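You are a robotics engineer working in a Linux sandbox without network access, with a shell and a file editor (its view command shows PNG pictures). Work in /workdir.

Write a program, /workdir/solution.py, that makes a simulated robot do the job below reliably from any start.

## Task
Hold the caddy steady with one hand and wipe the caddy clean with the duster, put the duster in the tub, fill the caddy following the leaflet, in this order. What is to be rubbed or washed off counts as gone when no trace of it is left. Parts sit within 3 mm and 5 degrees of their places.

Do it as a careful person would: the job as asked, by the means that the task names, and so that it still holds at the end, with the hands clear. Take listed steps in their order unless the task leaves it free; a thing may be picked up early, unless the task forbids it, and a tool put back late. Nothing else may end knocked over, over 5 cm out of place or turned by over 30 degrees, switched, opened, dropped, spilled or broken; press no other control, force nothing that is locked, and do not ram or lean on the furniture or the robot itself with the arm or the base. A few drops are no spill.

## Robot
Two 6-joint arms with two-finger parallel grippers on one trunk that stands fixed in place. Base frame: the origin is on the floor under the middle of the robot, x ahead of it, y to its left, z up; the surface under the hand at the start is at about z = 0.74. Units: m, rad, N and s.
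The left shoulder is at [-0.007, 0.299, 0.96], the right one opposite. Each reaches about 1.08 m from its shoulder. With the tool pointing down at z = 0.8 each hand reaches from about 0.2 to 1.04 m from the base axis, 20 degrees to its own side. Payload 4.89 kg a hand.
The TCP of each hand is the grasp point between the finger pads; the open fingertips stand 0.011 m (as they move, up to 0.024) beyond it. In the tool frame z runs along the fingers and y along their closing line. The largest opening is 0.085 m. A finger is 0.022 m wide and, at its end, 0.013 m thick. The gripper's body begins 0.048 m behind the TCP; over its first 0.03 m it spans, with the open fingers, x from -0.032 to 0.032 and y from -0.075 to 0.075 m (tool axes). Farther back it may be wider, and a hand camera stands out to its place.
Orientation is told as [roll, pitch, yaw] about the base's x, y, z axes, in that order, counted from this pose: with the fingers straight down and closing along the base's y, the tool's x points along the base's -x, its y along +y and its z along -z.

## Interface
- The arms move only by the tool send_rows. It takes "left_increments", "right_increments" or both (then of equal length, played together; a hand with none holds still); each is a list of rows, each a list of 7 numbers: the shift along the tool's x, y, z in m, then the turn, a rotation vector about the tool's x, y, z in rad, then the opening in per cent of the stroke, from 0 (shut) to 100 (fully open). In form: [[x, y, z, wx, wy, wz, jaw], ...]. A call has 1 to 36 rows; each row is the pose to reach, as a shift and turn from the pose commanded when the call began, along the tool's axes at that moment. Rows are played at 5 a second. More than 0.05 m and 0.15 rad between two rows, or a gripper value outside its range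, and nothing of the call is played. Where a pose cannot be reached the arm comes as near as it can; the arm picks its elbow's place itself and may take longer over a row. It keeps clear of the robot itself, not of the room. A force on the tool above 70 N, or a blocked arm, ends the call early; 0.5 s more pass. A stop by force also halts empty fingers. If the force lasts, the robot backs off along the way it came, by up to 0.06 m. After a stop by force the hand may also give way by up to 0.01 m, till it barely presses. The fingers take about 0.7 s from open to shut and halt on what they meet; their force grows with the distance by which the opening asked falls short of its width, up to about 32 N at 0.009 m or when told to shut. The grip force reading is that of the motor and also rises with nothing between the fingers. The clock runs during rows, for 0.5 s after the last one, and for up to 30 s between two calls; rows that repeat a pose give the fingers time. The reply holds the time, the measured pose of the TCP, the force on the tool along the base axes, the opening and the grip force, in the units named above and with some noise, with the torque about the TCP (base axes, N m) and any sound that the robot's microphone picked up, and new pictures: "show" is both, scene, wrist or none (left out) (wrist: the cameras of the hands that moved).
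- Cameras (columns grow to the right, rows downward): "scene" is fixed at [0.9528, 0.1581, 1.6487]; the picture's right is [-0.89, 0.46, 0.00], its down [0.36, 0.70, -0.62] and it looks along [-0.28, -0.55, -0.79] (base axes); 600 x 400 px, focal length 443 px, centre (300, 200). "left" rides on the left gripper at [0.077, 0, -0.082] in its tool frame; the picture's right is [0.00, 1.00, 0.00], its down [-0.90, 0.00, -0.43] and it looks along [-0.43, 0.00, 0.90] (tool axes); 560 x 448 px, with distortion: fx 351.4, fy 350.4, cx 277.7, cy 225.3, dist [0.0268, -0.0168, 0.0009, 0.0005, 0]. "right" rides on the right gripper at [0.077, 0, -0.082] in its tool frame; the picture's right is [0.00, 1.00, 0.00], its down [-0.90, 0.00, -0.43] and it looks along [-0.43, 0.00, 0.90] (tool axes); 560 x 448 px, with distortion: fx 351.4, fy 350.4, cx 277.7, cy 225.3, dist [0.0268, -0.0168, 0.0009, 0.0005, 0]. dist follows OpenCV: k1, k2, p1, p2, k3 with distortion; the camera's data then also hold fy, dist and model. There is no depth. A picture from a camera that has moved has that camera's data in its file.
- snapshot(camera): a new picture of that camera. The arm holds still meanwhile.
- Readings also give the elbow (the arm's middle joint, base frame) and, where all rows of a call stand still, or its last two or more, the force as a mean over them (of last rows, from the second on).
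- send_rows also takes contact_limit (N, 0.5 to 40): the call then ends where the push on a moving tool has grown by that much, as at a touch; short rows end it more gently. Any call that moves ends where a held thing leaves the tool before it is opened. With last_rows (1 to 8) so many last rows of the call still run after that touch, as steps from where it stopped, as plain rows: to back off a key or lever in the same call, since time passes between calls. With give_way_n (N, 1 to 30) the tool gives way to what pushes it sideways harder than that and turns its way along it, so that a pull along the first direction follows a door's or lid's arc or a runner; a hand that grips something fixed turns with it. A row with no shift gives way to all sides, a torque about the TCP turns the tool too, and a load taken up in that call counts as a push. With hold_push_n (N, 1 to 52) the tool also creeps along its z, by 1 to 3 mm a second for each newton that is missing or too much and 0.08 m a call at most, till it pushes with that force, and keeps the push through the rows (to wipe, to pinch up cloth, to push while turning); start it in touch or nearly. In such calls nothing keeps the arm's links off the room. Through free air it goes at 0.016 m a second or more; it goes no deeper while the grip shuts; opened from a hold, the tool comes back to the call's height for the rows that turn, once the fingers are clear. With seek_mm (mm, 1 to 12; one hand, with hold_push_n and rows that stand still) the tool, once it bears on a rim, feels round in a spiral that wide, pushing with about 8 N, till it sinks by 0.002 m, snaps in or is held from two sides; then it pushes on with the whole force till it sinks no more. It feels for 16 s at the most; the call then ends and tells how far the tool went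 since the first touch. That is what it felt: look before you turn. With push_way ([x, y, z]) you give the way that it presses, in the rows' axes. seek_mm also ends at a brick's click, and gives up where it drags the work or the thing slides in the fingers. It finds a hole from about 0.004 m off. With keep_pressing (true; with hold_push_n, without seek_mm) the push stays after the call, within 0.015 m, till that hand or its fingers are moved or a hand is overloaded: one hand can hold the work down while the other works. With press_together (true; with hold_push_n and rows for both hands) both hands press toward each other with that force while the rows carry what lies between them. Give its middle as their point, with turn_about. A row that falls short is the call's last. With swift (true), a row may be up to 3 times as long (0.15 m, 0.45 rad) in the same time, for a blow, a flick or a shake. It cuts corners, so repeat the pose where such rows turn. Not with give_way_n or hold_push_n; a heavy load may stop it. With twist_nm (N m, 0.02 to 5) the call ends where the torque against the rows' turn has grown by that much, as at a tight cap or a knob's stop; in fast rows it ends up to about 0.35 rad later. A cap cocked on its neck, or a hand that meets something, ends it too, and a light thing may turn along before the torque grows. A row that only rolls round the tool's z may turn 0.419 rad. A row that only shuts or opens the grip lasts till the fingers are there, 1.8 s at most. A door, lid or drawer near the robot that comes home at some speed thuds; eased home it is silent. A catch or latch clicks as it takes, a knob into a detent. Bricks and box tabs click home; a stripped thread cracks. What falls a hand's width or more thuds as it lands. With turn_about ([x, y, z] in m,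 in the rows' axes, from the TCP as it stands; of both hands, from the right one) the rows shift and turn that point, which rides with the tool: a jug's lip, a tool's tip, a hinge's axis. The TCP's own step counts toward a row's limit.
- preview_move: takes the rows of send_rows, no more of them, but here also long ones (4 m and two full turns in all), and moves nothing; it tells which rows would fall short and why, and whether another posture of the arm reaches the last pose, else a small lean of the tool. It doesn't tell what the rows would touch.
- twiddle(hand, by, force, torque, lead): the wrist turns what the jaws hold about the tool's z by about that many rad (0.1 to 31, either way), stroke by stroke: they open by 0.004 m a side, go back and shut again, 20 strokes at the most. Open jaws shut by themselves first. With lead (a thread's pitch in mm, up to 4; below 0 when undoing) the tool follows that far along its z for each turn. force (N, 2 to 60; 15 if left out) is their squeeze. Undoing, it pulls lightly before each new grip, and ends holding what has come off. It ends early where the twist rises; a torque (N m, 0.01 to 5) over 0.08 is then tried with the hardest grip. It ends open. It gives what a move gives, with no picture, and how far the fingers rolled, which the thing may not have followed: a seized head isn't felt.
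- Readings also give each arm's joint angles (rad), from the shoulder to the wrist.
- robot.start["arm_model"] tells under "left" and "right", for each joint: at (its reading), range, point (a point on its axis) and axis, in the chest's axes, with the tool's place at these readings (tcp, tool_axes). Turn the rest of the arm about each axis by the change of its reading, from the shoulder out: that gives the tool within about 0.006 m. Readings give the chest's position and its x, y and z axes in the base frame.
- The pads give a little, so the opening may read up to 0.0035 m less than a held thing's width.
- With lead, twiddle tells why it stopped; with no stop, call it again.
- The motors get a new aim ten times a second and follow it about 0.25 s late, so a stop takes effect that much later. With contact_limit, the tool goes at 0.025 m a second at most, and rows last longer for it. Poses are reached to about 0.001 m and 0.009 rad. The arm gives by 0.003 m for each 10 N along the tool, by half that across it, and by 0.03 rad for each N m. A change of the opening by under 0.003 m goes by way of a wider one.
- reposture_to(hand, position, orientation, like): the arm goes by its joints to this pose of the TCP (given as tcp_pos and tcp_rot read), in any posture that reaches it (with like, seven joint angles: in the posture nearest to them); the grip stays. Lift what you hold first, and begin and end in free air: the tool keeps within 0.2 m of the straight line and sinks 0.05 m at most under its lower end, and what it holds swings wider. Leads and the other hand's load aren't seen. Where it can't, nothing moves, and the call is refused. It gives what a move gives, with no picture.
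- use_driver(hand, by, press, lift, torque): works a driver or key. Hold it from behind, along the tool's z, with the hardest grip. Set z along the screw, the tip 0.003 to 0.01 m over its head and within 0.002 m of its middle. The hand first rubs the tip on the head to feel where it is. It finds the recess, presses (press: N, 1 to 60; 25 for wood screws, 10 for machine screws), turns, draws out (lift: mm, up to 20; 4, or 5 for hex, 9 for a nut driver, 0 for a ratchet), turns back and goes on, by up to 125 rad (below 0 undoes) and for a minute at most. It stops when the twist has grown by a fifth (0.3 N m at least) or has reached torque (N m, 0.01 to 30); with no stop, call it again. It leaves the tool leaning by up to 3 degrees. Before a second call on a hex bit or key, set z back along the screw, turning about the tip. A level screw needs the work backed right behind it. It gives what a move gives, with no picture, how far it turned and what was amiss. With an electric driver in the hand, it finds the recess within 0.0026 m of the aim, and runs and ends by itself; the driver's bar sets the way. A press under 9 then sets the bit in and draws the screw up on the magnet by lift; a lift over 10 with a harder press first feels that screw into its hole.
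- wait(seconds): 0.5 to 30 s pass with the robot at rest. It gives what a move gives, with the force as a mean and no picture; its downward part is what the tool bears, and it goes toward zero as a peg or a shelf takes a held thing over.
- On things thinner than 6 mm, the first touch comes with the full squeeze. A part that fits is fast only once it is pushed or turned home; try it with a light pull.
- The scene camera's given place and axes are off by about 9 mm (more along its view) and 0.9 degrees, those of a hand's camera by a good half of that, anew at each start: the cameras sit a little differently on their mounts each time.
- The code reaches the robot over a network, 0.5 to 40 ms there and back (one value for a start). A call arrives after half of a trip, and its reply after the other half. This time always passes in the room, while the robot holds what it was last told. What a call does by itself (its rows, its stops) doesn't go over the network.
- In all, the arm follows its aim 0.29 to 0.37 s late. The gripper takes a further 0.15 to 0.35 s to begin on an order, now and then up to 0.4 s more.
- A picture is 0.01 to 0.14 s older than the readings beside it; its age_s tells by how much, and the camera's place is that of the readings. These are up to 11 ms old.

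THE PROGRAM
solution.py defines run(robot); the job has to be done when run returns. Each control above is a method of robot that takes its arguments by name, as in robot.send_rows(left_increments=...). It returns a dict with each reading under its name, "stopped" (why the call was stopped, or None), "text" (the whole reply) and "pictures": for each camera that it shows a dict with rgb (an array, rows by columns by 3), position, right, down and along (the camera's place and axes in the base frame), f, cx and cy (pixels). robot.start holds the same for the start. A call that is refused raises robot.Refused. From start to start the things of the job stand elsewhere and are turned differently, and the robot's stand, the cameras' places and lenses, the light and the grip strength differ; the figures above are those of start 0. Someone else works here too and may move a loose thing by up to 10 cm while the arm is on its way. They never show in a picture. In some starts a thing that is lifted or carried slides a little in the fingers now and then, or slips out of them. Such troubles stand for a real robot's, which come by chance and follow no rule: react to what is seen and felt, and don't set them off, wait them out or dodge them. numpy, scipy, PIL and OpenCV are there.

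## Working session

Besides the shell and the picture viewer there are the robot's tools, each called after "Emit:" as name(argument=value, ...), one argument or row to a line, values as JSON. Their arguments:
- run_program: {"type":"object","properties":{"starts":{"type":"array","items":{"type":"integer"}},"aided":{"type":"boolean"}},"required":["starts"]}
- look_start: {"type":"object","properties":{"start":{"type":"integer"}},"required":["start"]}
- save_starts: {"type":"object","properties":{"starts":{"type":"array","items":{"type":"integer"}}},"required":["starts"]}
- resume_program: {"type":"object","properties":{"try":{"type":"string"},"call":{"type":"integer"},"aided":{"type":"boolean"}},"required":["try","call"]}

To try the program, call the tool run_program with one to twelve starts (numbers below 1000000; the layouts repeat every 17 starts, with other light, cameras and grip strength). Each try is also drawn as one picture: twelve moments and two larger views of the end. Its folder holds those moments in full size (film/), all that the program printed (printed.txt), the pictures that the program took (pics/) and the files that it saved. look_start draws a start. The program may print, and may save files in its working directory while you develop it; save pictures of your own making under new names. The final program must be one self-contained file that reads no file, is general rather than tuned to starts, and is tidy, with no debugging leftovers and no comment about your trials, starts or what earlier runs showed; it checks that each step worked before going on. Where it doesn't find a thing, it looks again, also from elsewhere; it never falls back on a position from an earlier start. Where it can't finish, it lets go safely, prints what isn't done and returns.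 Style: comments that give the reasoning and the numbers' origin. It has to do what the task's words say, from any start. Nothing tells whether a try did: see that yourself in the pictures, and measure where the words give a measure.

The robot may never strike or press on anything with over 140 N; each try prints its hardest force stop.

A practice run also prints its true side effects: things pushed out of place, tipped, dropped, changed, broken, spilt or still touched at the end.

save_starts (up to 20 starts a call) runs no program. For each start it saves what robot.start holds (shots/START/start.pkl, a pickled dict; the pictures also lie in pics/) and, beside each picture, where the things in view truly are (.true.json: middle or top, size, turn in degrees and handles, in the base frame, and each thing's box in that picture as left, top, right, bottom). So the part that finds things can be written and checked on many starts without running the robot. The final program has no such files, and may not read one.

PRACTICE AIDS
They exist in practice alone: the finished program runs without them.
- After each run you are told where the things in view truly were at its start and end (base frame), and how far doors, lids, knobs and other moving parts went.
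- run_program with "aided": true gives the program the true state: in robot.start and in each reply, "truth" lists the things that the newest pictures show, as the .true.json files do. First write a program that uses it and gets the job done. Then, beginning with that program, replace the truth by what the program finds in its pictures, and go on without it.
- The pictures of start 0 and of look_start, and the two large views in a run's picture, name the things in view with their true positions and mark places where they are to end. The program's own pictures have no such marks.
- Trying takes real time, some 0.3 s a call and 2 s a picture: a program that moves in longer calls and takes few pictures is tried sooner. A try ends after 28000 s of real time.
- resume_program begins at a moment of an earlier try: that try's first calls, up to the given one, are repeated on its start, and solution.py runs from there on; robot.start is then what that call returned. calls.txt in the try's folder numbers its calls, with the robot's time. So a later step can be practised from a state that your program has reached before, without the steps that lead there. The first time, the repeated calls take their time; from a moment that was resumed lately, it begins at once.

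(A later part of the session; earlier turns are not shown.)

```bash
cd /workdir; sed -n 1,340p p1_vision.py
```

```text
"""Wipe the tissue caddy, put the duster in the tub and fill the caddy.

The leaflet's steps are: two dividers into the slots of the front compartment,
the tissue pack into the rear one, the slotted lid over it, and last the pots:
seen from the front, green on the left, orange in the middle, purple on the right.

Things are found by matching their outlines in the hand cameras' pictures, after
each camera's mount has been calibrated on the caddy. Every thing is looked at
again just before it is gripped, in the hand, and after it has been set down.

A pose is a 4 x 4 matrix. A thing's frame has its origin in the middle of its
underside, y along its length and z up; the caddy's x points from front to rear.
Lengths are in m. Sizes were measured on the things with the hand cameras.
"""
from collections import namedtuple
from contextlib import contextmanager
from functools import partial
from itertools import chain, product, starmap

import cv2
import numpy as np
from scipy import fft, ndimage
from scipy.spatial.transform import Rotation

TABLE = 0.740           # height of the work surface, from the task
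TRAY_FLOOR = 0.005      # the trays' floors over the table
CADDY_FLOOR = 0.0035
RIM = 0.082             # the caddy's height
FRONT_WALL = -0.0625    # x of the caddy's soiled outer face
POCKET_X = -0.0306      # middle of the front compartment
REAR_X = 0.0317         # middle of the rear compartment
MIDDLE_WALL = 0.0011
SLOT_Y = 0.037
POCKET_Y = 0.0742       # half way between a divider and the end wall
ALOFT = TABLE + 0.123   # 13 mm over the tallest things, the sticks in the pots
PATCH_STEP = 0.002
UP = np.array([0.0, 0.0, 1.0])


# ------------------------------------------------------------------ geometry

def turn(vector):
    return Rotation.from_rotvec(vector).as_matrix()


def turn_of(matrix):
    return Rotation.from_matrix(matrix[:3, :3]).as_rotvec()


def pose(position=(0, 0, 0), axes=np.eye(3)):
    result = np.eye(4)
    result[:3, :3], result[:3, 3] = axes, position
    return result


def upright(x, y, z, yaw=0.0):
    return pose((x, y, z), turn(UP * yaw))


def shifted(frame, shift):
    return pose(frame[:3, 3] + shift, frame[:3, :3])


def inverse(frame):
    return np.linalg.inv(frame)


def apply(frame, points):
    return np.asarray(points) @ frame[:3, :3].T + frame[:3, 3]


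def yaw_of(frame):
    return np.arctan2(-frame[0, 1], frame[1, 1])


def wrap(angle, period=2 * np.pi):
    return (angle + period / 2) % period - period / 2


def length(vector):
    return float(np.linalg.norm(vector))


def unit(vector):
    return vector / length(vector)


def apart(a, b):
    """Level distance between two poses."""
    return length(a[:2, 3] - b[:2, 3])


def bearing(vector):
    return np.arctan2(vector[1], vector[0])


def lattice(boxes, count):
    """Points spread through boxes, each given by its lowest and highest corner."""
    steps = np.stack(np.meshgrid(*[np.linspace(0, 1, count)] * 3), -1).reshape(-1, 3)
    return np.vstack([low + steps * (high - low) for low, high in boxes])


def gap(points, frame, boxes):
    """The least distance from points to boxes that are given in a frame."""
    local = apply(inverse(frame), points)[:, None]
    outside = np.maximum(np.maximum(boxes[:, 0] - local, local - boxes[:, 1]), 0)
    return np.sqrt((outside ** 2).sum(2).min())


# -------------------------------------------------------------------- shapes

# Hue (degrees), its tolerance and the least saturation in the plane of
# log(red / green) and log(blue / green), counted from the table's grey.
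HUES = {'red': (-12, 22, 0.55), 'wood': (-66, 14, 0.3), 'orange': (-54, 16, 0.65),
        'teal': (163, 22, 0.14), 'green': (-137, 30, 0.35), 'purple': (58, 28, 0.3),
        'blue': (111, 13, 0.17)}

# An ink is a mix of red, green and blue that is higher inside an edge than outside it.
LIGHT, WHITE = (0.33, 0.33, 0.33), (1, 0, 0)
INKS = {'red': (1, -1, 0), 'wood': (1, 0, -1), 'orange': (1, -0.4, -0.6),
        'teal': (-1, 0.7, 0.5), 'green': (-0.7, 1, -0.3), 'purple': (0.4, -1, 0.6)}


def segment(a, b, outward, ink, spacing=0.005):
    """Edge samples, a row each: point, tangent, outward direction, ink."""
    a, b = np.array(a, float), np.array(b, float)
    count = max(2, round(length(b - a) / spacing))
    points = a + (b - a) * (np.arange(count)[:, None] + 0.5) / count
    return np.hstack([points, np.tile([*(b - a) / length(b - a), *outward, *ink], (count, 1))])


def arc(y, z, radius, start, end, side, ink):
    count = max(3, round(abs(end - start) * radius / 0.003))
    angle = start + (end - start) * (np.arange(count) + 0.5) / count
    c, s, o = np.cos(angle), np.sin(angle), np.zeros(count)
    return np.c_[radius * c, y + radius * s, o + z, -s, c, o, side * c, side * s, o,
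                 np.tile(ink, (count, 1))]


def rectangle(x0, x1, y, z, corner, side, ink, spacing=0.005):
    """A level rectangle without its corners; side is -1 for a hole."""
    return np.vstack([
        segment((x0, corner - y, z), (x0, y - corner, z), (-side, 0, 0), ink, spacing),
        segment((x1, corner - y, z), (x1, y - corner, z), (side, 0, 0), ink, spacing),
        segment((x0 + corner, -y, z), (x1 - corner, -y, z), (0, -side, 0), ink, spacing * 0.6),
        segment((x0 + corner, y, z), (x1 - corner, y, z), (0, side, 0), ink, spacing * 0.6)])


def oval(radius, y, z, side, ink):
    y -= radius
    return np.vstack([segment((-radius, -y, z), (-radius, y, z), (-side, 0, 0), ink),
                      segment((radius, -y, z), (radius, y, z), (side, 0, 0), ink),
                      arc(y, z, radius, 0, np.pi, side, ink),
                      arc(-y, z, radius, np.pi, 2 * np.pi, side, ink)])


def walls(x, y, height, thickness):
    """The boxes of four walls that reach out to x and y on either side."""
    return [((-x, -y, 0), (thickness - x, y, height)), ((x - thickness, -y, 0), (x, y, height)),
            ((-x, -y, 0), (x, thickness - y, height)), ((-x, y - thickness, 0), (x, y, height))]


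class Shape:
    """A thing's size, colour, height over the table at rest, and the edges of its top.

    `boxes` (lowest and highest corner of each) make up its body.
    """
    is_round = False

    def __init__(self, size, colour, foot, top, boxes=None):
        self.size, self.colour, self.foot, self.top = np.array(size), colour, foot, top
        self.height = size[2]
        self.boxes = np.array(boxes or [(self.size * (-0.5, -0.5, 0), self.size * (0.5, 0.5, 1))])
        self.corners = np.minimum(lattice(self.boxes, 2), self.size)
        self.points = lattice(self.boxes, 7)
        self.middle = UP * self.height / 2
        self.upturned = pose(2 * self.middle, turn((0, np.pi, 0)))

    def edges(self, eye):
        """The edges that show from a point given in the thing's frame."""
        return self.top


class Block(Shape):
    """A box whose level and upright edges are rounded by `radii`, with `marks` on its top."""

    def __init__(self, size, colour, foot, radii, marks=np.zeros((0, 12)), stand=0.0, boxes=None):
        x, y, z = np.array(size) * (0.5, 0.5, 1) - 0.3 * radii[0]
        self.radii, self.marks, self.stand = radii, marks, stand
        self.spacing = max(0.003, size[1] / 40)
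        super().__init__(size, colour, foot, np.vstack([
            rectangle(-x, x, y, z, radii[1], 1, INKS[colour], self.spacing), marks]), boxes)

    def edges(self, eye):
        """The marks and the outline: where the line of sight grazes a rounded edge."""
        found = [self.marks[self.marks[:, 2] < eye[2]]]
        for plane, k in (([1, 2], 0), ([0, 2], 1), ([0, 1], 2)):
            radius, corner = self.radii[::-1] if k == 2 else self.radii
            along = np.eye(3)[k] * (self.size[k] / 2 - corner - 0.002)
            for signs in product((1, -1), repeat=2):
                axis, outward = UP * self.height / 2, np.zeros(3)
                axis[plane] += (self.size[plane] / 2 - radius) * signs
                a, b = (eye - axis)[plane] * signs
                if (a > radius) != (b > radius) and along[k] > 0.002:
                    angle = np.arctan2(b, a) + np.sign(a - b) * np.arccos(radius / np.hypot(a, b))
                    outward[plane] = np.array([np.cos(angle), np.sin(angle)]) * signs
                    point = axis + radius * outward
                    found.append(segment(point - along, point + along, outward,
                                         INKS[self.colour], self.spacing))
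        found = np.vstack(found)
        # A stand hides the foot this far to either side of the middle.
        return found[(found[:, 2] > 0.002) | (np.abs(found[:, 1]) >= self.stand)]


class Tub(Block):
    def edges(self, eye):
        """Only the rim's part of the outline, for the walls taper."""
        found = super().edges(eye)
        return found[(found[:, 2] > self.height / 2) & (found[:, 5] == 0)]


class Pot(Shape):
    is_round = True
    RADIUS, BORE = 0.0255, 0.0231

    def __init__(self, colour):
        rim = [arc(0, 0.095, radius, 0, 2 * np.pi, side, INKS[colour])
               for radius, side in ((self.RADIUS, 1), (self.BORE, -1))]
        boxes = [((-x, -y, 0), (x, y, z)) for x, y, z in (
            (self.RADIUS, 0.01, 0.095), (0.01, self.RADIUS, 0.095), (0.019, 0.019, 0.105))]
        super().__init__((0.051, 0.051, 0.095), colour, TRAY_FLOOR, np.vstack(rim), boxes)

    def edges(self, eye):
        """The rim but for what the sticks hide, the two flanks and the foot's outline."""
        distance, ink = length(eye[:2]), INKS[self.colour]
        if distance < 1.3 * self.RADIUS:
            return self.top
        towards, spread = bearing(eye), np.arccos(self.RADIUS / distance)
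        steep = distance < 0.2 * (eye[2] - self.height)
        rim = steep | (self.top[:, :2] @ eye[:2] > -0.3 * self.RADIUS * distance)
        rim &= (eye[2] > self.height + 0.15 * distance) | (
            (self.top[:, :2] @ eye[:2] > 0.2 * self.RADIUS * distance)
            & ((self.top[:, :3] * self.top[:, 6:9]).sum(1) > 0))
        foot = (-spread, spread) if eye[2] > 0 else (spread, 2 * np.pi - spread)
        found = [self.top[rim], arc(0, 0.001, self.RADIUS, *(towards + np.array(foot)), 1, ink)]
        for angle in (towards - spread, towards + spread):
            out = np.array([np.cos(angle), np.sin(angle), 0])
            found.append(segment(out * self.RADIUS + UP * 0.004,
                                 out * self.RADIUS + UP * 0.092, out, ink, 0.004))
        return np.vstack(found)


CADDY = Shape((0.125, 0.224, RIM), None, 0.0, np.vstack([
    rectangle(-0.0625, 0.0625, 0.112, RIM, 0.008, 1, LIGHT),
    rectangle(-0.0597, -0.0015, 0.1092, RIM, 0.006, -1, LIGHT),
    rectangle(0.0036, 0.0597, 0.1092, RIM, 0.006, -1, LIGHT)]),
    walls(0.0625, 0.112, RIM, 0.0028) + [((-0.0015, -0.112, 0), (0.0036, 0.112, RIM))]
    + [((x, y - 0.0055, 0), (x + 0.004, y + 0.0055, 0.078))     # the ribs that form the slots
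       for x, y in product((-0.0597, -0.0055), (-SLOT_Y, SLOT_Y))])
TUB = Tub((0.142, 0.222, 0.054), 'red', 0.0, (0.002, 0.020), boxes=walls(0.071, 0.111, 0.054, 0.01))
DIVIDER = Block((0.005, 0.0565, 0.076), 'wood', TRAY_FLOOR, (0.0005, 0.0005), stand=0.019)
PACK = Block((0.0505, 0.1956, 0.066), 'teal', TRAY_FLOOR, (0.004, 0.004),
             oval(0.0114, 0.0711, 0.0662, 1, WHITE))
LID = Shape((0.060, 0.224, 0.015), 'wood', 0.0125, np.vstack([
    rectangle(-0.030, 0.030, 0.112, 0.015, 0.008, 1, INKS['wood']),
    oval(0.011, 0.071, 0.015, -1, INKS['wood'])]))
# The duster as it hangs from a pinch in its middle; it has no outline to be matched.
DUSTER = Shape((0.08, 0.08, 0.10), 'blue', 0.0, None)


class Thing:
    """A thing of the job and where it was last seen."""

    def __init__(self, name, shape):
        self.name, self.shape = name, shape
        self.pose = None
        self.inside = False     # it has been put into the caddy


# -------------------------------------------------------------------- vision

class View:
    """One picture with its camera, and the bodies (owner, pose, boxes) that stood in it."""

    def __init__(self, picture, mount=None, bodies=()):
        u, _, vt = np.linalg.svd(np.array([picture[k] for k in ('right', 'down', 'along')]).T)
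        self.camera, self.bodies = pose(picture['position'], u @ vt), bodies
        self.rough = mount is None      # the camera's mount has not been calibrated
        if not self.rough:
            self.camera = self.camera @ mount
        self.focal = np.array([picture['f'], picture.get('fy', picture['f'])])
        self.centre = np.array([picture['cx'], picture['cy']])
        self.lens = np.array(picture.get('dist', np.zeros(5)), float)
        rgb = np.asarray(picture['rgb'], np.float32)
        # White balance on the greys (table, caddy, wall), sought round the lamps' warm tint.
        logs = np.log(rgb[::4, ::4].reshape(-1, 3) + 4)
        logs = logs[(logs[:, 1] >= np.median(logs[:, 1])) & (logs.max(1) < np.log(250))]
        tints, tint = logs - logs[:, 1:2], np.array([0.08, 0.0, -0.18])
        for radius in (0.22, 0.12):
            grey = np.linalg.norm(tints - tint, axis=1) < radius
            if grey.sum() > 200:
                tint = np.median(tints[grey], axis=0)
        self.grey = float(np.exp(np.median(logs[grey, 1]))) if grey.any() else 130.0
        self.rgb = (rgb * np.exp(-tint)).astype(np.float32)
        logs = np.log(cv2.GaussianBlur(self.rgb, (0, 0), 0.7) + 4)
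        a, b = logs[..., 0] - logs[..., 1], logs[..., 2] - logs[..., 1]
        self.hue, self.saturation = np.degrees(np.arctan2(b, a)), np.hypot(a, b)

    def project(self, points, camera=None):
        local = apply(inverse(self.camera if camera is None else camera), points)
        # Points far out of view are kept where the lens model still holds.
        flat = np.clip(local[..., :2] / np.maximum(local[..., 2:], 0.005), -1.5, 1.5)
        x, y = flat[..., 0], flat[..., 1]
        r, (k1, k2, p1, p2, _) = x * x + y * y, self.lens
        gain = 1 + k1 * r + k2 * r * r
        bent = np.stack([x * gain + 2 * p1 * x * y + p2 * (r + 2 * x * x),
                         y * gain + p1 * (r + 2 * y * y) + 2 * p2 * x * y], -1)
        return bent * self.focal + self.centre

    def frames(self, pixels, margin=4):
        size = np.array(self.hue.shape[::-1])
        return ((pixels >= margin) & (pixels < size - 1 - margin)).all(-1)

    def shows(self, points, *ignored):
        """Which points are in the picture and behind no body but the things to be ignored."""
        free = self.frames(self.project(points))
        for owner, frame, boxes in self.bodies:
            if owner not in ignored:
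                eye = apply(inverse(frame), self.camera[:3, 3])
                rays = apply(inverse(frame), points) - eye + 1e-12
                # Where each ray crosses each box's faces; the boxes are grown by 1 mm.
                cuts = (boxes + [[-0.001], [0.001]] - eye) / rays[:, None, None]
                enter, leave = cuts.min(2).max(2), cuts.max(2).min(2)
                free &= ~((enter < leave) & (enter < 1) & (leave > 0)).any(1)
        return free

    def colour(self, name):
        """For each pixel, from 0 to 1, how well it has this colour."""
        hue, tolerance, least = HUES[name]
        off = np.abs(wrap(self.hue - hue, 360)) / tolerance
```

```bash
cd /workdir; sed -n 340,650p p1_vision.py; cat p2_arm.py
```

```text
        off = np.abs(wrap(self.hue - hue, 360)) / tolerance
        return (np.clip(3 - 2.5 * off, 0, 1) * np.clip(3 * self.saturation / least - 2, 0, 1)
                * (self.rgb.max(2) > 14))

    def flatten(self, image, grid):
        """The image at a grid of points in space, and which of them are in the picture."""
        pixels = self.project(grid).astype(np.float32)
        return cv2.remap(image.astype(np.float32), pixels, None, cv2.INTER_LINEAR,
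                         borderMode=cv2.BORDER_REPLICATE), self.frames(pixels)


def level_grid(middle, radius, z, step):
    ticks = np.arange(-radius, radius + step / 2, step)
    x, y = np.meshgrid(middle[0] + ticks, middle[1] + ticks)
    return np.dstack([x, y, np.full_like(x, z)])


def candidates(view, shape, z, middle, radius, count):
    """Upright poses at height z where the outline of the shape's top matches best.

    The picture is laid flat at the height of the top, so that the outline has its
    true size, and the direction of its gradient is correlated with the outline's.
    """
    step = 0.0025 if radius > 0.3 or shape.size[1] > 0.1 else 0.0015
    half = int(length(shape.size[:2]) / 2 / step) + 2
    grid = level_grid(middle, radius + half * step, z + shape.height, step)
    if shape.colour is None:    # the caddy's rim is a thin light line on grey
        flat, seen = view.flatten(np.log(view.rgb.mean(2) + 12) * (view.saturation < 0.3), grid)
        flat = np.minimum(cv2.morphologyEx(flat, cv2.MORPH_TOPHAT, np.ones((7, 7), np.uint8)), 0.3)
    else:
        strength = np.ptp(view.rgb, axis=2) / view.grey
        flat, seen = view.flatten(view.colour(shape.colour) * strength, grid)
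    flat = cv2.GaussianBlur(flat, (0, 0), 0.8)
    gradient = (cv2.Sobel(flat, cv2.CV_32F, 1, 0) + 1j * cv2.Sobel(flat, cv2.CV_32F, 0, 1)) / 8
    gradient *= seen / (np.abs(gradient) + 0.02)
    spectrum = fft.fft2(gradient.astype(np.complex64), [fft.next_fast_len(len(flat))] * 2)
    points, inward = shape.top[:, :2] @ (1, 1j) / step, -shape.top[:, 6:8] @ (1, 1j)
    inward[(shape.top[:, 9:] == WHITE).all(1)] *= -1    # white is a hole in the colour
    # The ends count as much as the sides, or the outline would slide along its length.
    end = np.abs(inward.imag) > np.abs(inward.real)
    inward /= 2 * np.where(end, end.sum(), (~end).sum())
    best, best_yaw = np.full(flat.shape, -1.0, np.float32), np.zeros(flat.shape)
    yaws = 1 if shape.is_round else int(np.pi * half / 2.5)
    for yaw in np.arange(yaws) * np.pi / yaws:
        kernel, turned = np.zeros_like(spectrum), (points * np.exp(1j * yaw)).round()
        np.add.at(kernel, (turned.imag.astype(int), turned.real.astype(int)),
                  inward * np.exp(1j * yaw))
        score = fft.ifft2(spectrum * fft.fft2(kernel).conj()).real[:len(flat), :len(flat)]
        best_yaw[score > best] = yaw
        best = np.maximum(best, score)
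    best[np.linalg.norm(grid[..., :2] - middle[:2], axis=2) > radius] = -1
    found = []
    for _ in range(count):
        v, u = np.unravel_index(best.argmax(), best.shape)
        if best[v, u] < 0.1:
            break
        found.append(upright(*grid[v, u, :2], z, best_yaw[v, u]))
        cv2.circle(best, (int(u), int(v)), int(0.02 / step), -1, -1)
    return found


def find_edges(view, camera, edges, frame, reach, any_ground):
    """Seek each edge sample across its direction, up to `reach` pixels from where it should be.

    With `any_ground`, every change of colour counts, though less than one in the edge's ink.
    Returns the pixels found, the directions searched, and which samples were found.
    """
    points = apply(frame, edges[:, :3])
    pixels = view.project(points, camera)
    tangent = view.project(points + 1e-3 * edges[:, 3:6] @ frame[:3, :3].T, camera) - pixels
    tangent /= np.linalg.norm(tangent, axis=1, keepdims=True) + 1e-9
    outward = view.project(points + 1e-2 * edges[:, 6:9] @ frame[:3, :3].T, camera) - pixels
    normal = tangent[:, ::-1] * (-1, 1)
    normal *= np.where((normal * outward).sum(1) < 0, -1, 1)[:, None]
    across, along = np.arange(-reach - 2.5, reach + 2.6, 0.5), np.arange(-2, 3) * 1.2
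    probes = (pixels[:, None, None] + normal[:, None, None] * across[:, None, None]
              + tangent[:, None, None] * along[:, None]).reshape(len(edges), -1, 2)
    profile = cv2.remap(view.rgb, probes.astype(np.float32), None, cv2.INTER_CUBIC,
                        borderMode=cv2.BORDER_REPLICATE)
    profile = profile.reshape(len(edges), len(across), len(along), 3).mean(2)
    change = -2 * ndimage.gaussian_filter1d(profile, 1.3, axis=1, order=1)
    slope = (change * edges[:, None, 9:]).sum(2)
    if any_ground:
        slope = np.maximum(slope, 0.3 * np.linalg.norm(change, axis=2))
    contrast = slope / (profile.max(2).mean(1, keepdims=True) + 15)
    peak = (slope > np.roll(slope, 1, 1)) & (slope >= np.roll(slope, -1, 1))
    # A fall of 1.2 % a pixel stands clear of the grain; near and strong edges are preferred.
    worth = (peak & (np.abs(across) <= reach) & (contrast > 0.012)) * np.minimum(contrast, 0.12)
    worth = worth * np.exp(-(across / reach) ** 2)
    rows, i = np.arange(len(edges)), worth.argmax(1).clip(1, len(across) - 2)
    a, b, c = slope[rows, i - 1], slope[rows, i], slope[rows, i + 1]
    offset = across[i] + np.clip(0.25 * (a - c) / np.minimum(a - 2 * b + c, -1e-9), -0.5, 0.5)
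    return pixels + normal * offset[:, None], normal, worth[rows, i] > 0


class Fit:
    """A thing's pose as fitted to its edges in one or more views.

    `slack` is how far the pose may be off along and about the axes of `pivot`, or else
    the room's axes (standard deviations; 0 holds it). With `mount_slack` the camera's
    mount is fitted too, beginning from the edges at the `seeds`, one pose for each view.
    `support` is the share of the edge samples in view that lie on an edge of the picture
    (a geometric mean over the edges' directions, so that ends count as much as sides),
    `share` that of all samples that are in view, and `worth` joins them with the colour.
    """

    def __init__(self, views, thing, guess, slack, pivot=None, reach=10,
                 mount_slack=(0,) * 6, seeds=None, any_ground=False):
        pivot = pose(apply(guess, thing.shape.middle)) if pivot is None else pivot
        slack = np.array([*slack, *mount_slack], float)
        free, state = np.flatnonzero(slack), np.zeros(12)

        def unpack(values):
            return (pivot @ pose(values[:3], turn(values[3:6])) @ inverse(pivot) @ guess,
                    pose(values[6:9], turn(values[9:])))

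        def misses(values):
            frame, mount = unpack(values)
            return [((view.project(apply(frame, points), view.camera @ mount) - pixels)
                     * normal).sum(1) for view, (points, pixels, normal) in zip(views, matches)]

        for reach in [r for r in (24, 16, 10, 6, 4) if r <= reach] + [3, 2, 2]:
            frame, mount = unpack(state)
            matches, tallies = [], []
            for view, seed in zip(views, seeds or [frame] * len(views)):
                camera = view.camera @ mount
                edges = thing.shape.edges((inverse(seed) @ camera)[:3, 3])
                showing = view.shows(apply(seed, edges[:, :3]), thing)
                pixels, normal, found = find_edges(view, camera, edges, seed, reach, any_ground)
                found &= showing
                matches.append((edges[found, :3], pixels[found], normal[found]))
                ways = np.abs(edges[:, 3:6]).argmax(1)
                tallies.append((np.bincount(ways[showing], minlength=3), ways[found]))
            scale = 20 if seeds else max(0.5, reach / 4)
            for _ in range(3):      # Gauss-Newton with Cauchy weights against stray edges
                miss = np.concatenate(misses(state))
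                jacobian = np.array([(np.concatenate(misses(state + 1e-6 * np.eye(12)[i])) - miss)
                                     / 1e-6 for i in free]).T
                weight = 1 / (1 + (miss / scale) ** 2)
                stiffness = jacobian.T * weight @ jacobian + np.diag(slack[free] ** -2)
                state[free] -= np.linalg.solve(
                    stiffness, jacobian.T @ (weight * miss) + state[free] / slack[free] ** 2)
            seeds = None
        self.pose, self.mount = unpack(state)
        supports = []
        for view, miss, (shown, ways) in zip(views, misses(state), tallies):
            # A pixel, or from close by the 0.4 mm to which the shapes are known.
            distance = length(apply(self.pose, UP * thing.shape.height) - view.camera[:3, 3])
            good = np.bincount(ways[np.abs(miss) < max(1, 0.0004 * view.focal[0] / distance)],
                               minlength=3)
            shares = good[shown >= 6] / shown[shown >= 6]
            supports.append(shares.prod() ** (1 / len(shares)) if len(shares) else 0.0)
        self.support = np.mean(supports)
        self.share = sum(shown) / len(edges)
        self.colour = colour_share(views[-1], thing, self.pose)
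        self.worth = self.support * min(1.0, self.share / 0.25) * min(1.0, self.colour + 0.4)
        # How well the edges pin the position down, for a pixel of noise on each.
        self.spread = np.sqrt(np.diag(np.linalg.inv(stiffness))[free < 3].max(initial=0))


def colour_share(view, thing, frame):
    """How much of the top's border has the thing's colour."""
    shape = thing.shape
    edges = shape.top[(shape.top[:, 9:] != WHITE).any(1)]
    points = apply(frame, edges[:, :3] - 0.0012 * edges[:, 6:9])
    u, v = view.project(points[view.shows(points, thing)]).round().astype(int).T
    match = view.colour(shape.colour) if shape.colour else view.saturation < 0.25
    return float(match[v, u].mean()) if len(u) else 0.0


def measure(view, thing, guess):
    """Fit a thing whose tilt is known.

    Its height is left open if the camera is not calibrated, or if the thing
    does not fit at the height guessed: it may have left its tray for the table.
    """
    if view.rough:
        return Fit([view], thing, guess, (0.01, 0.01, 0.005, 0.01, 0.01, 0.1))
    fit = Fit([view], thing, guess, (0.01, 0.01, 0, 0, 0, 0.1))
    if fit.worth < 0.7 and thing.shape.foot:
        free = Fit([view], thing, guess, (0.01, 0.01, 0.005, 0, 0, 0.1))
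        if free.worth > fit.worth + 0.1:
            return free
    return fit


def detect(view, thing, height, middle, radius, count):
    """Fits of the thing, standing upright at a height within `radius` of `middle`."""
    # From close by, a mount that is 5 mm off changes the outline's size too much for one height.
    rises = (0, -0.005, 0.005) if view.rough and radius < 0.2 else (0,)
    fits = []
    for rise in rises:
        for guess in candidates(view, thing.shape, height + rise, middle, radius, count):
            # An outline is the same both ways round: the front faces the robot, as it did.
            yaw = bearing(guess[:3, 3]) if thing.pose is None else yaw_of(thing.pose)
            if not thing.shape.is_round:
                yaw += wrap(yaw_of(guess) - yaw, np.pi)
            fits.append(measure(view, thing, upright(*guess[:3, 3], yaw)))
    return fits


def patches(view, thing, middle, radius):
    """A grid on the table, a mask of the thing's colour on it, and its whole patches' outlines.

    Wood and orange also show on other parts, and on the floor, which runs out of view.
    """
    grid = level_grid(middle, radius, TABLE, PATCH_STEP)
    flat, seen = view.flatten(view.colour(thing.shape.colour), grid)
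    mask = whole = (flat > 0.3) & seen
    if thing.shape.colour in ('wood', 'orange'):
        unlike = [owner for owner, _, _ in view.bodies
                  if owner and owner.shape in (CADDY, TUB, PACK)]
        mask[mask] = view.shows(grid[mask], thing, *unlike)
        mask = ndimage.binary_opening(mask, np.ones((2, 2)))
        whole = mask & ~ndimage.binary_propagation(mask & ~ndimage.binary_erosion(seen), mask=mask)
    contours, _ = cv2.findContours(whole.astype(np.uint8), cv2.RETR_EXTERNAL, cv2.CHAIN_APPROX_NONE)
    return grid, mask, [cv2.convexHull(contour) for contour in contours
                        if cv2.contourArea(contour) * PATCH_STEP ** 2 > 0.0002]


def likely_spots(view, thing, middle, radius):
    """The middles of the two largest patches that may be the thing, 3 cm over the table."""
    grid, _, outlines = patches(view, thing, middle, radius)
    largest = 4 * np.sort(thing.shape.size)[1:].prod() / PATCH_STEP ** 2
    outlines = sorted((each for each in outlines if cv2.contourArea(each) < largest),
                      key=cv2.contourArea)[:-3:-1]
    spots = [grid[tuple(np.int32(cv2.minAreaRect(outline)[0])[::-1])] for outline in outlines]
    eye = view.camera[:3, 3]
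    return [spot + (eye - spot) * 0.03 / (eye[2] - TABLE) for spot in spots]


def silhouette_poses(views, thing, middle):
    """Poses near a point whose silhouettes cover the thing's patches best, the best first.

    Random poses are scored in all views, and ever fewer of the best climb on by random steps.
    """
    shape, random, maps = thing.shape, np.random.default_rng(0), []
    for view in views:
        grid, mask, outlines = patches(view, thing, middle, 0.12 + shape.size.max() / 2)
        # Another colour speaks against the thing, but hardly where the thing could be hidden.
        open_ground = view.shows(grid.reshape(-1, 3), thing).reshape(mask.shape)
        worth = np.where(mask, 0.2, np.where(open_ground, -1, -0.1))
        for outline in outlines:
            cv2.fillConvexPoly(worth, outline, 1)
        maps.append((view.camera[:3, 3], worth))

    def score(centres, turns):
        corners = (shape.corners - shape.middle) @ turns.transpose(0, 2, 1)
        lowest = corners[..., 2].min(1)
        centres[:, 2] = np.clip(centres[:, 2], TABLE - lowest, ALOFT - lowest)
        totals = np.zeros(len(centres))
        for eye, worth in maps:
            rays = corners + centres[:, None] - eye
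            spots = eye + rays * (TABLE - eye[2]) / np.minimum(rays[..., 2:], -0.02)
            for i, cells in enumerate((spots - grid[0, 0])[..., :2] / PATCH_STEP):
                outline = cv2.convexHull(cells.round().astype(np.int32))
                mask = cv2.fillConvexPoly(np.zeros(worth.shape, np.uint8), outline, 1)
                totals[i] += worth[mask > 0].sum()
        return totals

    centres = middle + random.normal(0, 0.025, (1500, 3))
    turns = Rotation.from_quat(random.normal(size=(1500, 4))).as_matrix()
    totals = score(centres, turns)
    for count, step in np.geomspace((300, 0.008), (16, 0.0006), 90):
        best = np.argsort(-totals)[:round(count)]
        centres, turns, totals = centres[best], turns[best], totals[best]
        moved = centres + random.normal(0, step, centres.shape)
        turned = turn(random.normal(0, 30 * step, centres.shape)) @ turns
        new = score(moved, turned)
        better = new > totals
        centres[better], turns[better], totals[better] = moved[better], turned[better], new[better]
    return [pose(centres[i], turns[i]) @ pose(-shape.middle) for i in np.argsort(-totals)
            if totals[i] > 0]


def sticks_show(views, pot, frame):
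    """Above 0 if the top of a pot at this pose shows sticks, below 0 if it is plain.

    Across sticks the brightness ripples by 4 to 20 %, across an underside or the table by 2 %.
    """
    top, vote = apply(frame, UP * 0.1), 0.0
    for view in views:
        sight = unit(view.camera[:3, 3] - top)
        grid = (top + np.linspace(-0.002, 0.002, 3)[:, None, None] * frame[:3, 2]
                + np.linspace(-0.018, 0.018, 37)[:, None] * unit(np.cross(frame[:3, 2], sight)))
        if view.shows(grid.reshape(-1, 3), pot).mean() > 0.8:
            profile = view.flatten(np.log(view.rgb.mean(2) + 15), grid)[0].mean(0)
            fine, coarse = (ndimage.gaussian_filter1d(profile, blur) for blur in (0.6, 2.5))
            ripple = min(np.median(np.abs(fine - coarse)), 0.1)
            vote += (ripple - 0.03) * max(0, frame[:3, 2] @ sight + 0.3)
    return vote


def any_attitude(views, thing, middle):
    """The best fit of a thing that may stand, lean or lie, though not on its head."""
    def refine(frame):
        for reach in (6, 10):
            fit = Fit(views, thing, frame, (0.005,) * 3 + (0.1,) * 3, reach=reach, any_ground=True)
            frame = fit.pose
            yield fit

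    def ends(frame):
        return [twin for twin in (frame, frame @ thing.shape.upturned) if twin[2, 2] > -0.5]

    def best(frames):
        return max(chain(*map(refine, frames)), key=lambda fit: fit.support, default=None)

    fit = best(chain(*map(ends, silhouette_poses(views, thing, middle)[::3])))
    if fit and thing.shape.is_round:    # its outline hardly tells a pot's top from its foot
        fit = best([max(ends(fit.pose), key=partial(sticks_show, views, thing))])
    return fit


# ---------------------------------------------------------------------- arms

class Setback(Exception):
    """A step went wrong in a way that another attempt may mend."""


DOWN = np.diag([-1.0, 1.0, -1.0])       # the tool's axes at orientation [0, 0, 0]
CAMERA = np.array([0.077, 0.0, -0.082])  # its place and line of sight in the tool frame
SIGHT = np.array([-0.43, 0.0, 0.90])
STROKE = 0.085


def attitude(azimuth, lean=0.0, spin=0.0):
    """Tool axes that lean from straight down towards an azimuth; spin 0 has the camera behind."""
    return turn(UP * azimuth) @ turn((0, -lean, 0)) @ turn(UP * spin) @ DOWN


def fingertip(width):
    """How far the fingertips stand beyond the TCP (felt on the table at six openings)."""
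    return float(np.interp(width, [0.017, 0.034, 0.051, 0.068, 0.085],
                           [0.024, 0.023, 0.021, 0.017, 0.011]))


def tips_at(point, axes, width):
    """The tool pose that has the middle of the fingertips at a point."""
    return pose(point - axes[:, 2] * fingertip(width), axes)


def camera_on(point, distance, axes):
    """The tool pose that has a point in the middle of the picture, this far from the camera."""
    return pose(point - axes @ (CAMERA + distance * SIGHT), axes)


def hand_boxes(width):
    """The hand in the tool frame: fingers, their links, then body, wrist, plug and camera."""
    tip, y, boxes = fingertip(width), width / 2, []
    for x, outer, back, front in ((0.011, y + 0.013, 0.040, 0.0), (0.020, y + 0.021, 0.055, 0.031),
                                  (0.020, 0.6 * y + 0.05, 0.090, 0.047)):
        boxes += [((-x, y, tip - back), (x, outer, tip - front)),
                  ((-x, -outer, tip - back), (x, -y, tip - front))]
    return np.array(boxes + [((-0.035, -0.045, -0.2), (0.035, 0.045, -0.048)),
                             ((-0.055, -0.055, -0.3), (0.055, 0.055, -0.16)),
                             ((-0.058, -0.03, -0.125), (0, 0.03, -0.085)),
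                             ((0, -0.02, -0.113), (0.095, 0.02, -0.087))])


def subdivide(poses, step, twist):
    """The poses after the first, with as many between them as the row limits need."""
    rows = []
    for a, b in zip(poses, poses[1:]):
        shift, rotation = b[:3, 3] - a[:3, 3], turn_of(inverse(a) @ b)
        count = int(np.ceil(max(length(shift) / step, length(rotation) / twist, 0.5)))
        rows += [pose(a[:3, 3] + shift * k / count, a[:3, :3] @ turn(rotation * k / count))
                 for k in range(1, count + 1)]
    return rows


class Arm:
    """One arm with its hand and camera."""
    # From the arm model: the wrist's centre lies HAND behind the TCP, WRIST beyond the
    # forearm's end and SIDEWAYS inside the arm's plane. STRETCH leaves the elbow bent
    # by 0.27 rad and SPIN keeps 0.1 rad from the last joint's stop. FOLD keeps the arm
    # off the trunk and BERTH the wrist off the other arm, as found with preview_move.
    HAND, WRIST, SIDEWAYS = 0.242, 0.100, 0.134
    STRETCH, SPIN, FOLD, BERTH = 0.8095, 2.95, 0.29, 0.35

    def __init__(self, robot, name, readings):
        self.robot, self.name, self.readings = robot, name, readings
        self.side = 1 if name == 'left' else -1
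        self.shoulder = (np.array(robot.start['arm_model'][name]['point'][0])
                         + robot.start['chest position'])
        self.aim, self.opening = self.tool, STROKE      # as last commanded
        self.ceiling = ALOFT                # the height at which it passes over everything
        self.mount = None                   # the camera's offset from its given place
        self.load, self.hold = None, None   # the thing held and its pose in the tool frame
        self.span = 0.0                     # the load's width between the fingers

    @property
    def tool(self):
        angles = self.readings[self.name + '_tcp_rot']
        return pose(self.readings[self.name + '_tcp_pos'],
                    Rotation.from_euler('xyz', angles).as_matrix() @ DOWN)

    @property
    def width(self):
        return self.readings[self.name + '_width']

    def wrist(self, tool):
        return tool[:3, 3] - self.HAND * tool[:3, 2]

    def linkage(self, wrist, pointing):
        """The axis of the last joint but one, and how far the arm is stretched."""
        out = wrist - self.shoulder
        heading = bearing(out) + self.side * np.arcsin(min(1, self.SIDEWAYS / length(out[:2])))
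        normal = np.array([-np.sin(heading), np.cos(heading), 0])
        axis = np.cross(pointing, normal)
        axis /= length(axis)
        return axis, length(out - self.WRIST * axis + self.side * self.SIDEWAYS * normal)

    def posture(self, tool):
        """The arm's stretch and the last joint's angle at a tool pose."""
        axis, stretch = self.linkage(self.wrist(tool), tool[:3, 2])
        return stretch, np.arctan2(-axis @ tool[:3, 1], -axis @ tool[:3, 0])

    def reaches(self, tool, spare=0.0):
        stretch, spin = self.posture(tool)
        berth = length((self.wrist(tool) - self.shoulder * (1, -1, 1))[:2])
        return (self.FOLD <= stretch <= self.STRETCH - spare and abs(spin) <= self.SPIN
                and berth >= self.BERTH)

    def within_reach(self, tool):
        """The pose, drawn level towards the shoulder if the arm is too short for it."""
        for _ in range(3):
            inward = (self.shoulder - self.wrist(tool)) * (1, 1, 0)
            tool = shifted(tool, inward / length(inward)
                           * max(0, self.posture(tool)[0] - self.STRETCH))
        return tool

    def aloft(self, tool):
        """The pose, raised till the hand and its load pass over everything."""
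        points = lattice(hand_boxes(self.width), 2)
        if self.load:
            points = np.vstack([points, apply(self.hold, lattice(self.load.shape.boxes, 2))])
        rise = self.ceiling - apply(tool, points)[:, 2].min()
        return self.within_reach(shifted(tool, UP * max(0, rise)))

    def run(self, poses, opening=None, step=0.04, twist=0.135, **options):
        """Move through tool poses; tells whether the arm went all the way unstopped."""
        if opening is not None:
            self.opening = opening
        jaw = float(np.clip(100 * self.opening / STROKE, 0, 100))
        rows = subdivide([self.aim, *poses], step, twist)
        # 22 rows turn by less than half a turn; one call more may make up for a shortfall.
        for _ in range(len(rows) // 22 + 2):
            batch = rows[:22]
            moves = [inverse(self.aim) @ row for row in batch]
            moves = [[*move[:3, 3].tolist(), *turn_of(move).tolist(), jaw] for move in moves]
            try:
                reply = self.robot.send_rows(**options, **{self.name + '_increments': moves})
            except self.robot.Refused as refusal:
                raise Setback(f'the {self.name} arm refused a move: {refusal}') from refusal
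            self.readings.update(reply)
            # After a stop, a push or a shortfall the robot counts from where the hand is.
            # Otherwise an error of up to 2 mm is mostly the joints' friction, anew with each
            # move, so only a part of that is taken as an error of the aim.
            error = inverse(batch[-1]) @ self.tool
            shift, rotation = error[:3, 3], turn_of(error)
            short = length(shift) > 0.012 or length(rotation) > 0.04
            if not (short or self.readings['stopped'] or 'hold_push_n' in options):
                shift, rotation = shift * (1 - 0.0014 / max(length(shift), 0.002)), 0.3 * rotation
            self.aim = batch[-1] @ pose(shift, turn(rotation))
            rows = subdivide([self.aim, *rows[22:]], step, twist)
            if self.load and self.width < max(0.0015, self.span - 0.012):
                lost, self.load = self.load, None
                lost.pose = self.tool @ self.hold
                raise Setback(f'the {lost.name} slipped out of the {self.name} hand')
            if self.readings['stopped'] or not rows:
                break
        return not (self.readings['stopped'] or rows or short and 'hold_push_n' not in options)

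    def move(self, *poses, **options):
        if not self.run(poses, **options):
            raise Setback(f'the {self.name} arm was stopped: '
                          + (self.readings['stopped'] or 'out of reach'))

    def press(self, poses, force, way, **options):
        """Move through poses while the tool pushes with a force along a direction of the room."""
        self.move(*poses, hold_push_n=force, push_way=(way @ self.aim[:3, :3]).tolist(), **options)

    def feel(self, target, limit, step=0.003):
        """Go slowly to a pose; tells whether a touch of `limit` newtons came first."""
        if not self.run([target], step=step, contact_limit=limit) and not self.readings['stopped']:
            raise Setback(f'the {self.name} arm fell short')
        return bool(self.readings['stopped'])

    def true_up(self, target):
        """Take out the level error, up to 2 mm, that the joints' friction leaves after a move."""
        for _ in range(3):
            miss = (target - self.tool)[:3, 3] * (1, 1, 0)
            if length(miss) > 0.0006:
                self.move(shifted(self.aim, 0.8 * miss))

    def travel(self, target, opening=None):
        """Go up, over everything and down to a pose, and come to rest there.

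        The wrist goes straight and the last joint turns evenly, so the whole way
        is within reach and never crosses that joint's stop.
        """
        ends = self.aloft(self.aim), self.aloft(target)
        states = [np.r_[self.wrist(end), end[:3, 2], self.posture(end)[1]] for end in ends]
        change = states[1] - states[0]
        step = 0.03 if self.load else 0.04
        count = int(np.ceil(max(apart(*ends) / step, length(change[:3]) / step,
                                (abs(change[6]) + length(change[3:6])) / 0.12, 1)))
        way = [ends[0]]
        for share in np.arange(1, count) / count:
            wrist, pointing, (spin,) = np.split(states[0] + share * change, [3, 6])
            pointing /= length(pointing)
            x = -turn(-pointing * spin) @ self.linkage(wrist, pointing)[0]
            way.append(self.aloft(pose(wrist + self.HAND * pointing,
                                       np.c_[x, np.cross(pointing, x), pointing])))
        self.move(*way, ends[1], target, target, target, opening=opening, step=step * 1.15)

    def grip(self, opening):
        """Set the fingers; a row that does nothing else lasts till they are there."""
        self.move(self.aim, opening=opening)

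    def release(self, opening, rise):
        self.load = None
        self.grip(opening)
        self.move(self.within_reach(shifted(self.aim, UP * rise)), step=0.01)

    def leaning(self, point, width, closing=None):
        """The most upright pose within reach that has the fingertips at a point.

        The fingers close across the lean, so that both stand equally high, or else
        along the azimuth `closing`.
        """
        azimuth = bearing(point - self.shoulder)
        spin = 0.0 if closing is None else wrap(closing - np.pi / 2 - azimuth, np.pi)
        for lean in np.arange(0, 0.8, 0.04):
            tool = tips_at(point, attitude(azimuth, lean, spin), width)
            if self.reaches(shifted(tool, UP * 0.08), 0.005):
                return tool
        raise Setback(f'the {self.name} arm is too short')

    def viewpoint(self, point, distance, spin=0.0, least_lean=-0.2):
        """The most upright pose within reach that has a point in the middle of the picture."""
        for lean in np.arange(least_lean, 0.8, 0.05):
            tool = camera_on(point, distance, attitude(bearing(point - self.shoulder), lean, spin))
            if self.reaches(tool):
                break
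        return tool

    def park(self):
        rest = pose(self.shoulder + (0.29, 0.13 * self.side, 0.09), attitude(0.0))
        if length(self.tool[:3, 3] - rest[:3, 3]) > 0.02:
            self.travel(rest)
```

```bash
cd /workdir; for f in p1_vision p2_arm p3_job; do cp $f.py my/${f}_e.py; done; cat ed.py; echo ----; cat t21.py; echo ----; cat t20.py; echo ----; cat drop.py; echo ----; cat cfg.py; echo ---; cat skip.py; echo ---; cat dev.py
```

```text
def sub(f, a, b):
    s = open(f).read(); assert s.count(a) == 1, (f, a, s.count(a)); open(f, 'w').write(s.replace(a, b))
----
exec(open('t18.py').read().split('rng =')[0])
room, fl = setup(3)
room.caddy.pose = upright(0.7476, 0.259, TABLE, np.radians(-1.5)); room.shelf = upright(0.7942, -0.0352, TABLE + 0.005, np.radians(-1.3))
for p in room.parts: p.inside = True; p.pose = room.caddy.pose @ p.goal
room.pots[2].inside = False; room.pots[2].pose = upright(0.886, -0.12, TABLE + 0.005)
pot = room.pots[1]; pot.inside = False; pot.pose = pose((0.847, 0.204, 0.764), turn(UP * np.arctan2(0.94, 0.34)) @ turn((0, np.pi / 2, 0))) @ pose(-pot.shape.middle)
t = time.time(); p = next(fl.detours(pot)); print(time.time() - t)
tool = p.grip.frame @ p.grip.tool; a = p.arm
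print(a.name, tool.round(3), np.degrees(lean_of(tool)))
for b in (0, 0.035, 0.055): T = tool @ pose((0, 0, -b)); print(b, a.posture(T), a.reaches(T))
T = a.aloft(T); print(T.round(3), a.posture(T))
----
exec(open('t18.py').read().split('rng =')[0])
room, fl = setup(0)
room.caddy.pose = upright(0.6858, -0.3341, TABLE, np.radians(-54.1)); room.shelf = upright(0.527, -0.579, TABLE + 0.005, np.radians(-43))
for p, q in zip(room.pots, ((0.596, -0.645), (0.668, -0.594), (0.545, -0.72))): p.pose = upright(*q, TABLE + 0.005)
for p in (room.pack, room.lid, *room.dividers): p.inside = True; p.pose = room.caddy.pose @ p.goal
pot = room.pots[0]; pot.pose = pose((0.568, -0.405, 0.766), turn(UP * np.arctan2(0.81, -0.59)) @ turn((0, np.pi / 2, 0))) @ pose(-pot.shape.middle)
print('gap', gap(apply(pot.pose, pot.shape.points), room.caddy.pose, CADDY.boxes))
t = time.time(); print(bool(fl.plan(pot, pot.pose, list(fl.rests(pot)))), time.time() - t); print((fl.way_out(pot) - pot.pose)[:3, 3], time.time() - t)
# dividers in the front compartment
room, fl = setup(1)
room.caddy.pose = C = upright(0.741, 0.253, TABLE, np.radians(-13)); room.shelf = upright(0.777, -0.035, TABLE + 0.005, 0); room.pack.pose = room.shelf.copy(); room.lay = np.array([0.724, 0.524, TABLE])
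for p, q in zip(room.pots, (-0.035, 0.053, -0.123)): p.pose = upright(0.877, q, TABLE + 0.005)
d = room.dividers[0]
for long_edge in (1, 0):
  for y in (0, 0.075, -0.075):
    for tilt in (-12, -25, -40, 20, 40):
        R = turn((0, np.radians(tilt), 0)) @ (turn((np.pi / 2, 0, 0)) if long_edge else np.eye(3))
        P = pose((0, y * (0.9 if long_edge else 1), 0), R) @ pose(-d.shape.middle); c = apply(P, d.shape.corners)
        P = shifted(P, ((-0.0557 if long_edge else -0.0597) - c[:, 0].min() if tilt < 0 else (-0.0055 if long_edge else -0.0015) - c[:, 0].max(), 0, 0.0035 - c[:, 2].min()))
        d.pose = C @ P; t = time.time(); p = fl.plan(d, d.pose, list(fl.rests(d)))
        print(long_edge, y, tilt, p and (p.arm.name, p.grip.width, round(np.degrees(lean_of(p.grip.frame @ p.grip.tool)))), '%.0fs' % (time.time() - t), flush=True)
----

# ---- development only: let go of parts on purpose, to practise on fallen ones
import zlib
_RNG = []
DROPS = {}
_ar = Arm.run
def _droprun(self, poses, opening=None, step=0.04, twist=0.135, **options):
    if not _RNG: _RNG.append(np.random.default_rng(zlib.crc32(np.asarray(self.robot.start['pictures']['scene']['rgb']).tobytes()) + SEED))
    rng, part = _RNG[0], self.load
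    if part and sys._getframe(2).f_code.co_name == 'travel' and len(poses) > 9 and id(part) not in DROPS:
        DROPS[id(part)] = rng.random() < CHANCE.get(part.name.split()[-1], 0)
        if DROPS[id(part)]:
            rows = subdivide([self.aim, *poses], step, twist)
            k = int(rng.integers(3, min(19, len(rows) - 1))); _print('DROP', part.name); _p('DROP', part.name, k, len(rows))
            head = rows[:max(1, k - 2)]; _ar(self, head[:-3] or head[:1], step=0.045) if len(head) > 4 else None
            rest = rows[max(0, len(head) - 3) if len(head) > 4 else 0:k + 3]
            moves = [inverse(self.aim) @ r for r in rest]
            jaws = [0] * (len(rest) - 4) + [min(100, 100 * (self.width + 0.014) / STROKE)] * 4
            self.robot.send_rows(**{self.name + '_increments': [[*m[:3, 3].tolist(), *turn_of(m).tolist(), j] for m, j in zip(moves, jaws[-len(rest):])]})
            self.aim = rest[-1]
            return _ar(self, [self.aim], opening=0)
    return _ar(self, poses, opening, step, twist, **options)
Arm.run = _droprun
----
SEED = 6; CHANCE = dict(divider=0.8, pack=0.3, lid=0.3, pot=0.7)
---
_job = job
def job(room, wiping, filling):
    s = _job(room, wiping, filling)
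    def lay(): room.locate(room.tub); room.lay = wiping.find()[0]
    return s[:1] + [('lay', lay)] + s[2:-5]
_att = attempt
def attempt(step):
    if not _att(step): print('Not done: step', getattr(step, 'args', [None])[0] and step.args[0].name)
    if _ROOM[0].carrier() is None: return True
    return _att(lambda: Filling(_ROOM[0]).put_back(_ROOM[0].carrier()))
---


# ---- development wrapper (not in the final program)
import time, pickle, traceback, sys, warnings; warnings.simplefilter("ignore")
_T0 = time.time(); _N = [0]; _ROOM = []; _LOG = []
_F = open('log.txt', 'w'); _print = print
def print(*a, **k):
    _print(*a, file=_F, flush=True)
    if str(a[0]).startswith(('Setback', 'Not done', 'Done')): _print(*a)
def _p(*a):
    t = _ROOM[0].readings['t'] if _ROOM else 0
    print(f'[{t:6.1f} {time.time()-_T0:4.0f}s c{_C[0]}]', *a, flush=True)
_C = [0]
def _fmt(P):
    r = np.degrees(Rotation.from_matrix(P[:3, :3]).as_euler('xyz'))
    return '(%.1f %.1f %.1f | %.1f %.1f %.1f)' % (*(1000 * P[:3, 3]), *r)
_ri = Room.__init__
def _init(self, robot):
    _ri(self, robot); _ROOM[:] = [self]
Room.__init__ = _init
_vi = View.__init__
def _vinit(self, picture, mount=None, bodies=()):
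    _vi(self, picture, mount, bodies); _N[0] += 1; self.n = _N[0]
    _LOG.append(dict(n=self.n, pic={**picture, 'rgb': cv2.imencode('.png', np.asarray(picture['rgb']))[1]}, mount=mount,
                     bodies=[(o.name if o else None, f, b) for o, f, b in bodies], fits=[],
                     read={k: v for k, v in _ROOM[0].readings.items() if k not in ('pictures', 'arm_model', 'text')}))
    self.log = _LOG[-1]
    held = [a for a in _ROOM[0].arms if a.load]
    if held and 'truth' in _ROOM[0].readings:
        a = held[0]; c = apply(a.tool @ a.hold, UP * a.load.shape.height / 2)
        near = [t for t in _ROOM[0].readings['truth'] if 'centre' in t and t['name'] != 'caddy' and length(np.array(t['centre']) - c) < 0.035]
        for t in near: _p('  truth', t['name'], 'off', (1000 * (np.array(t['centre']) - c)).round(), 'yaw', t.get('yaw'), 'tilt', t.get('tilt'))
View.__init__ = _vinit
_fi = Fit.__init__
def _finit(self, views, thing, guess, slack, *a, **k):
    _fi(self, views, thing, guess, slack, *a, **k)
    who = sys._getframe(1).f_code.co_name
    if who == 'measure': who = sys._getframe(2).f_code.co_name
    views[-1].log['fits'].append((thing.name, who, guess, self.pose, self.worth))
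    first = who == 'fit' and sum(f[1] == 'fit' for f in views[-1].log['fits']) == 1
    if who not in ('detect', 'fit', 'refine') or first:
        _p(f'  fit v{views[-1].n} {who} {thing.name}', _fmt(self.pose), 'd', _fmt(inverse(guess) @ self.pose),
           'sup %.2f sh %.2f col %.2f w %.2f sp %.2f' % (self.support, self.share, self.colour, self.worth, 1000 * self.spread),
           *([_fmt(self.mount)] if len(views) > 1 else []))
Fit.__init__ = _finit
class _Robot:
    def __init__(self, robot): self._r = robot; self.start = robot.start; self.Refused = robot.Refused
    def __getattr__(self, name):
        f = getattr(self._r, name)
        def call(**k):
            r = f(**k); _C[0] += 1
            odd = [a[:40] for a in r if a not in self.start and 'mean' not in a and 'allow' not in a and a not in ('truth', 'taken') and 'stopped' not in a]
            if r.get('stopped') or odd: _p('  reply', name, str(r.get('stopped'))[:110], odd)
            return r
        return call
def _trace(cls, name, after=None):
    f = getattr(cls, name)
    def g(self, *a, **k):
        if not after: _p(name, *[getattr(x, 'name', '') for x in a])
        r = f(self, *a, **k)
        if after: after(self, r, *a, **k)
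        return r
    setattr(cls, name, g)
for _c, _ns in ((Room, 'locate calibrate confirm survey survey_parts'), (Filling, 'take insert seek_caddy drag way_out set_down'), (Wiping, 'find pinch put_down inspect rub stow wipe')):
    for _n in _ns.split():
        if hasattr(_c, _n): _trace(_c, _n)
_trace(Room, 'sightings', lambda s, r, v, th, *a: _p(f'  sight v{v.n}', th.name, *['%s %.2f' % (_fmt(f.pose), f.worth) for f in r]))
_trace(Filling, 'plan', lambda s, r, part, frame, places=None: None if frame is not part.pose else _p('  plan', part.name, None) if not r else _p('  plan', part.name, r.arm.name, 'w%.0f lean %.0f>%.0f' % (1000 * r.grip.width, np.degrees(lean_of(r.grip.frame @ r.grip.tool)), np.degrees(lean_of(r.place @ r.grip.tool))), 'tip', (1000 * apply(r.grip.tool, UP * fingertip(r.grip.width))).round(), 'to', _fmt(r.place), places is None))
_aa = any_attitude
def any_attitude(views, thing, middle):
    f = _aa(views, thing, middle)
    _p('STUDY', views[0].n, thing.name, middle.round(3), f and (apply(f.pose, thing.shape.middle).round(3), f.pose[:3, 2].round(2), round(f.support, 2)), _truth(thing))
    return f
def _truth(part):
    key = {'divider': 'divider', 'tissue pack': 'pack', 'lid': 'lid', 'purple pot': 'tooth', 'orange pot': 'stirrer', 'green pot': 'sugar'}[part.name]
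    return [(t['centre'], t['tilt']) for t in _ROOM[0].readings.get('truth', []) if key in t['name'] and 'tray' not in t['name'] and 'centre' in t]
_trace(Filling, 'sight', lambda s, r, arm: _p('  hold', _fmt(arm.hold), r))
def _err(arm, target, point): return (1000 * (apply(arm.tool, point) - apply(target, point))).round(1)
_trace(Arm, 'feel', lambda s, r, target, *a, **k: _p('  feel', r, 'err', _err(s, target, s.hold[:3, 3] if s.load else np.zeros(3)), 'F', s.readings[s.name + '_wrist_force']))
_trace(Arm, 'grip', lambda s, r, o: _p('  grip', o, s.width, s.readings[s.name + '_gripper_force']))
_trace(Arm, 'press', lambda s, r, *a, **k: _p('  press', _fmt(inverse(_ROOM[0].caddy.pose) @ s.tool @ pose(UP * 0.024, DOWN)), 'w', s.width, 'F', s.readings['left_wrist_force'], s.readings['right_wrist_force']))
_sp = specks
def specks(view, caddy):
    r = _sp(view, caddy); _p('  specks v%d' % view.n, len(r), (1000 * r[:12]).round().astype(int).tolist()); return r
_trace(Wiping, 'stowed', lambda s, r: _p('  stowed', r))
_trace(Filling, 'examine', lambda s, r, part: _p('  check', part.name, r, (1000 * (inverse(s.caddy.pose) @ part.pose - part.goal)[:3, 3]).round(1)))
_run = run
def run(robot):
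    try: _run(_Robot(robot))
    except Exception: traceback.print_exc(file=_F); _print(traceback.format_exc()[-400:])
    _p('end')
    r = robot.snapshot(camera='scene')
    if 'truth' in r:
        tr = r['truth'] + robot.snapshot(camera='left')['truth']; room = _ROOM[0]
        c = [t for t in tr if t['name'] == 'caddy']
        if c:
            C = upright(*c[0]['centre'][:2], TABLE, np.radians(c[0]['yaw'] + 90)); out = []
            for part in room.parts:
                g = apply(part.goal, UP * part.shape.height / 2)
                key = {'divider': 'divider', 'tissue pack': 'pack', 'lid': 'lid', 'purple pot': 'tooth', 'orange pot': 'stirrer', 'green pot': 'sugar'}[part.name]
                e = [apply(inverse(C), t['centre']) - g for t in tr if key in t['name'] and 'centre' in t]
                if e: out.append('%s %.1f %.1f %.0f' % (key, *(1000 * min(e, key=length))))
            print('truth errors', '; '.join(out))
    pickle.dump(_LOG, open('log.pkl', 'wb'))
```

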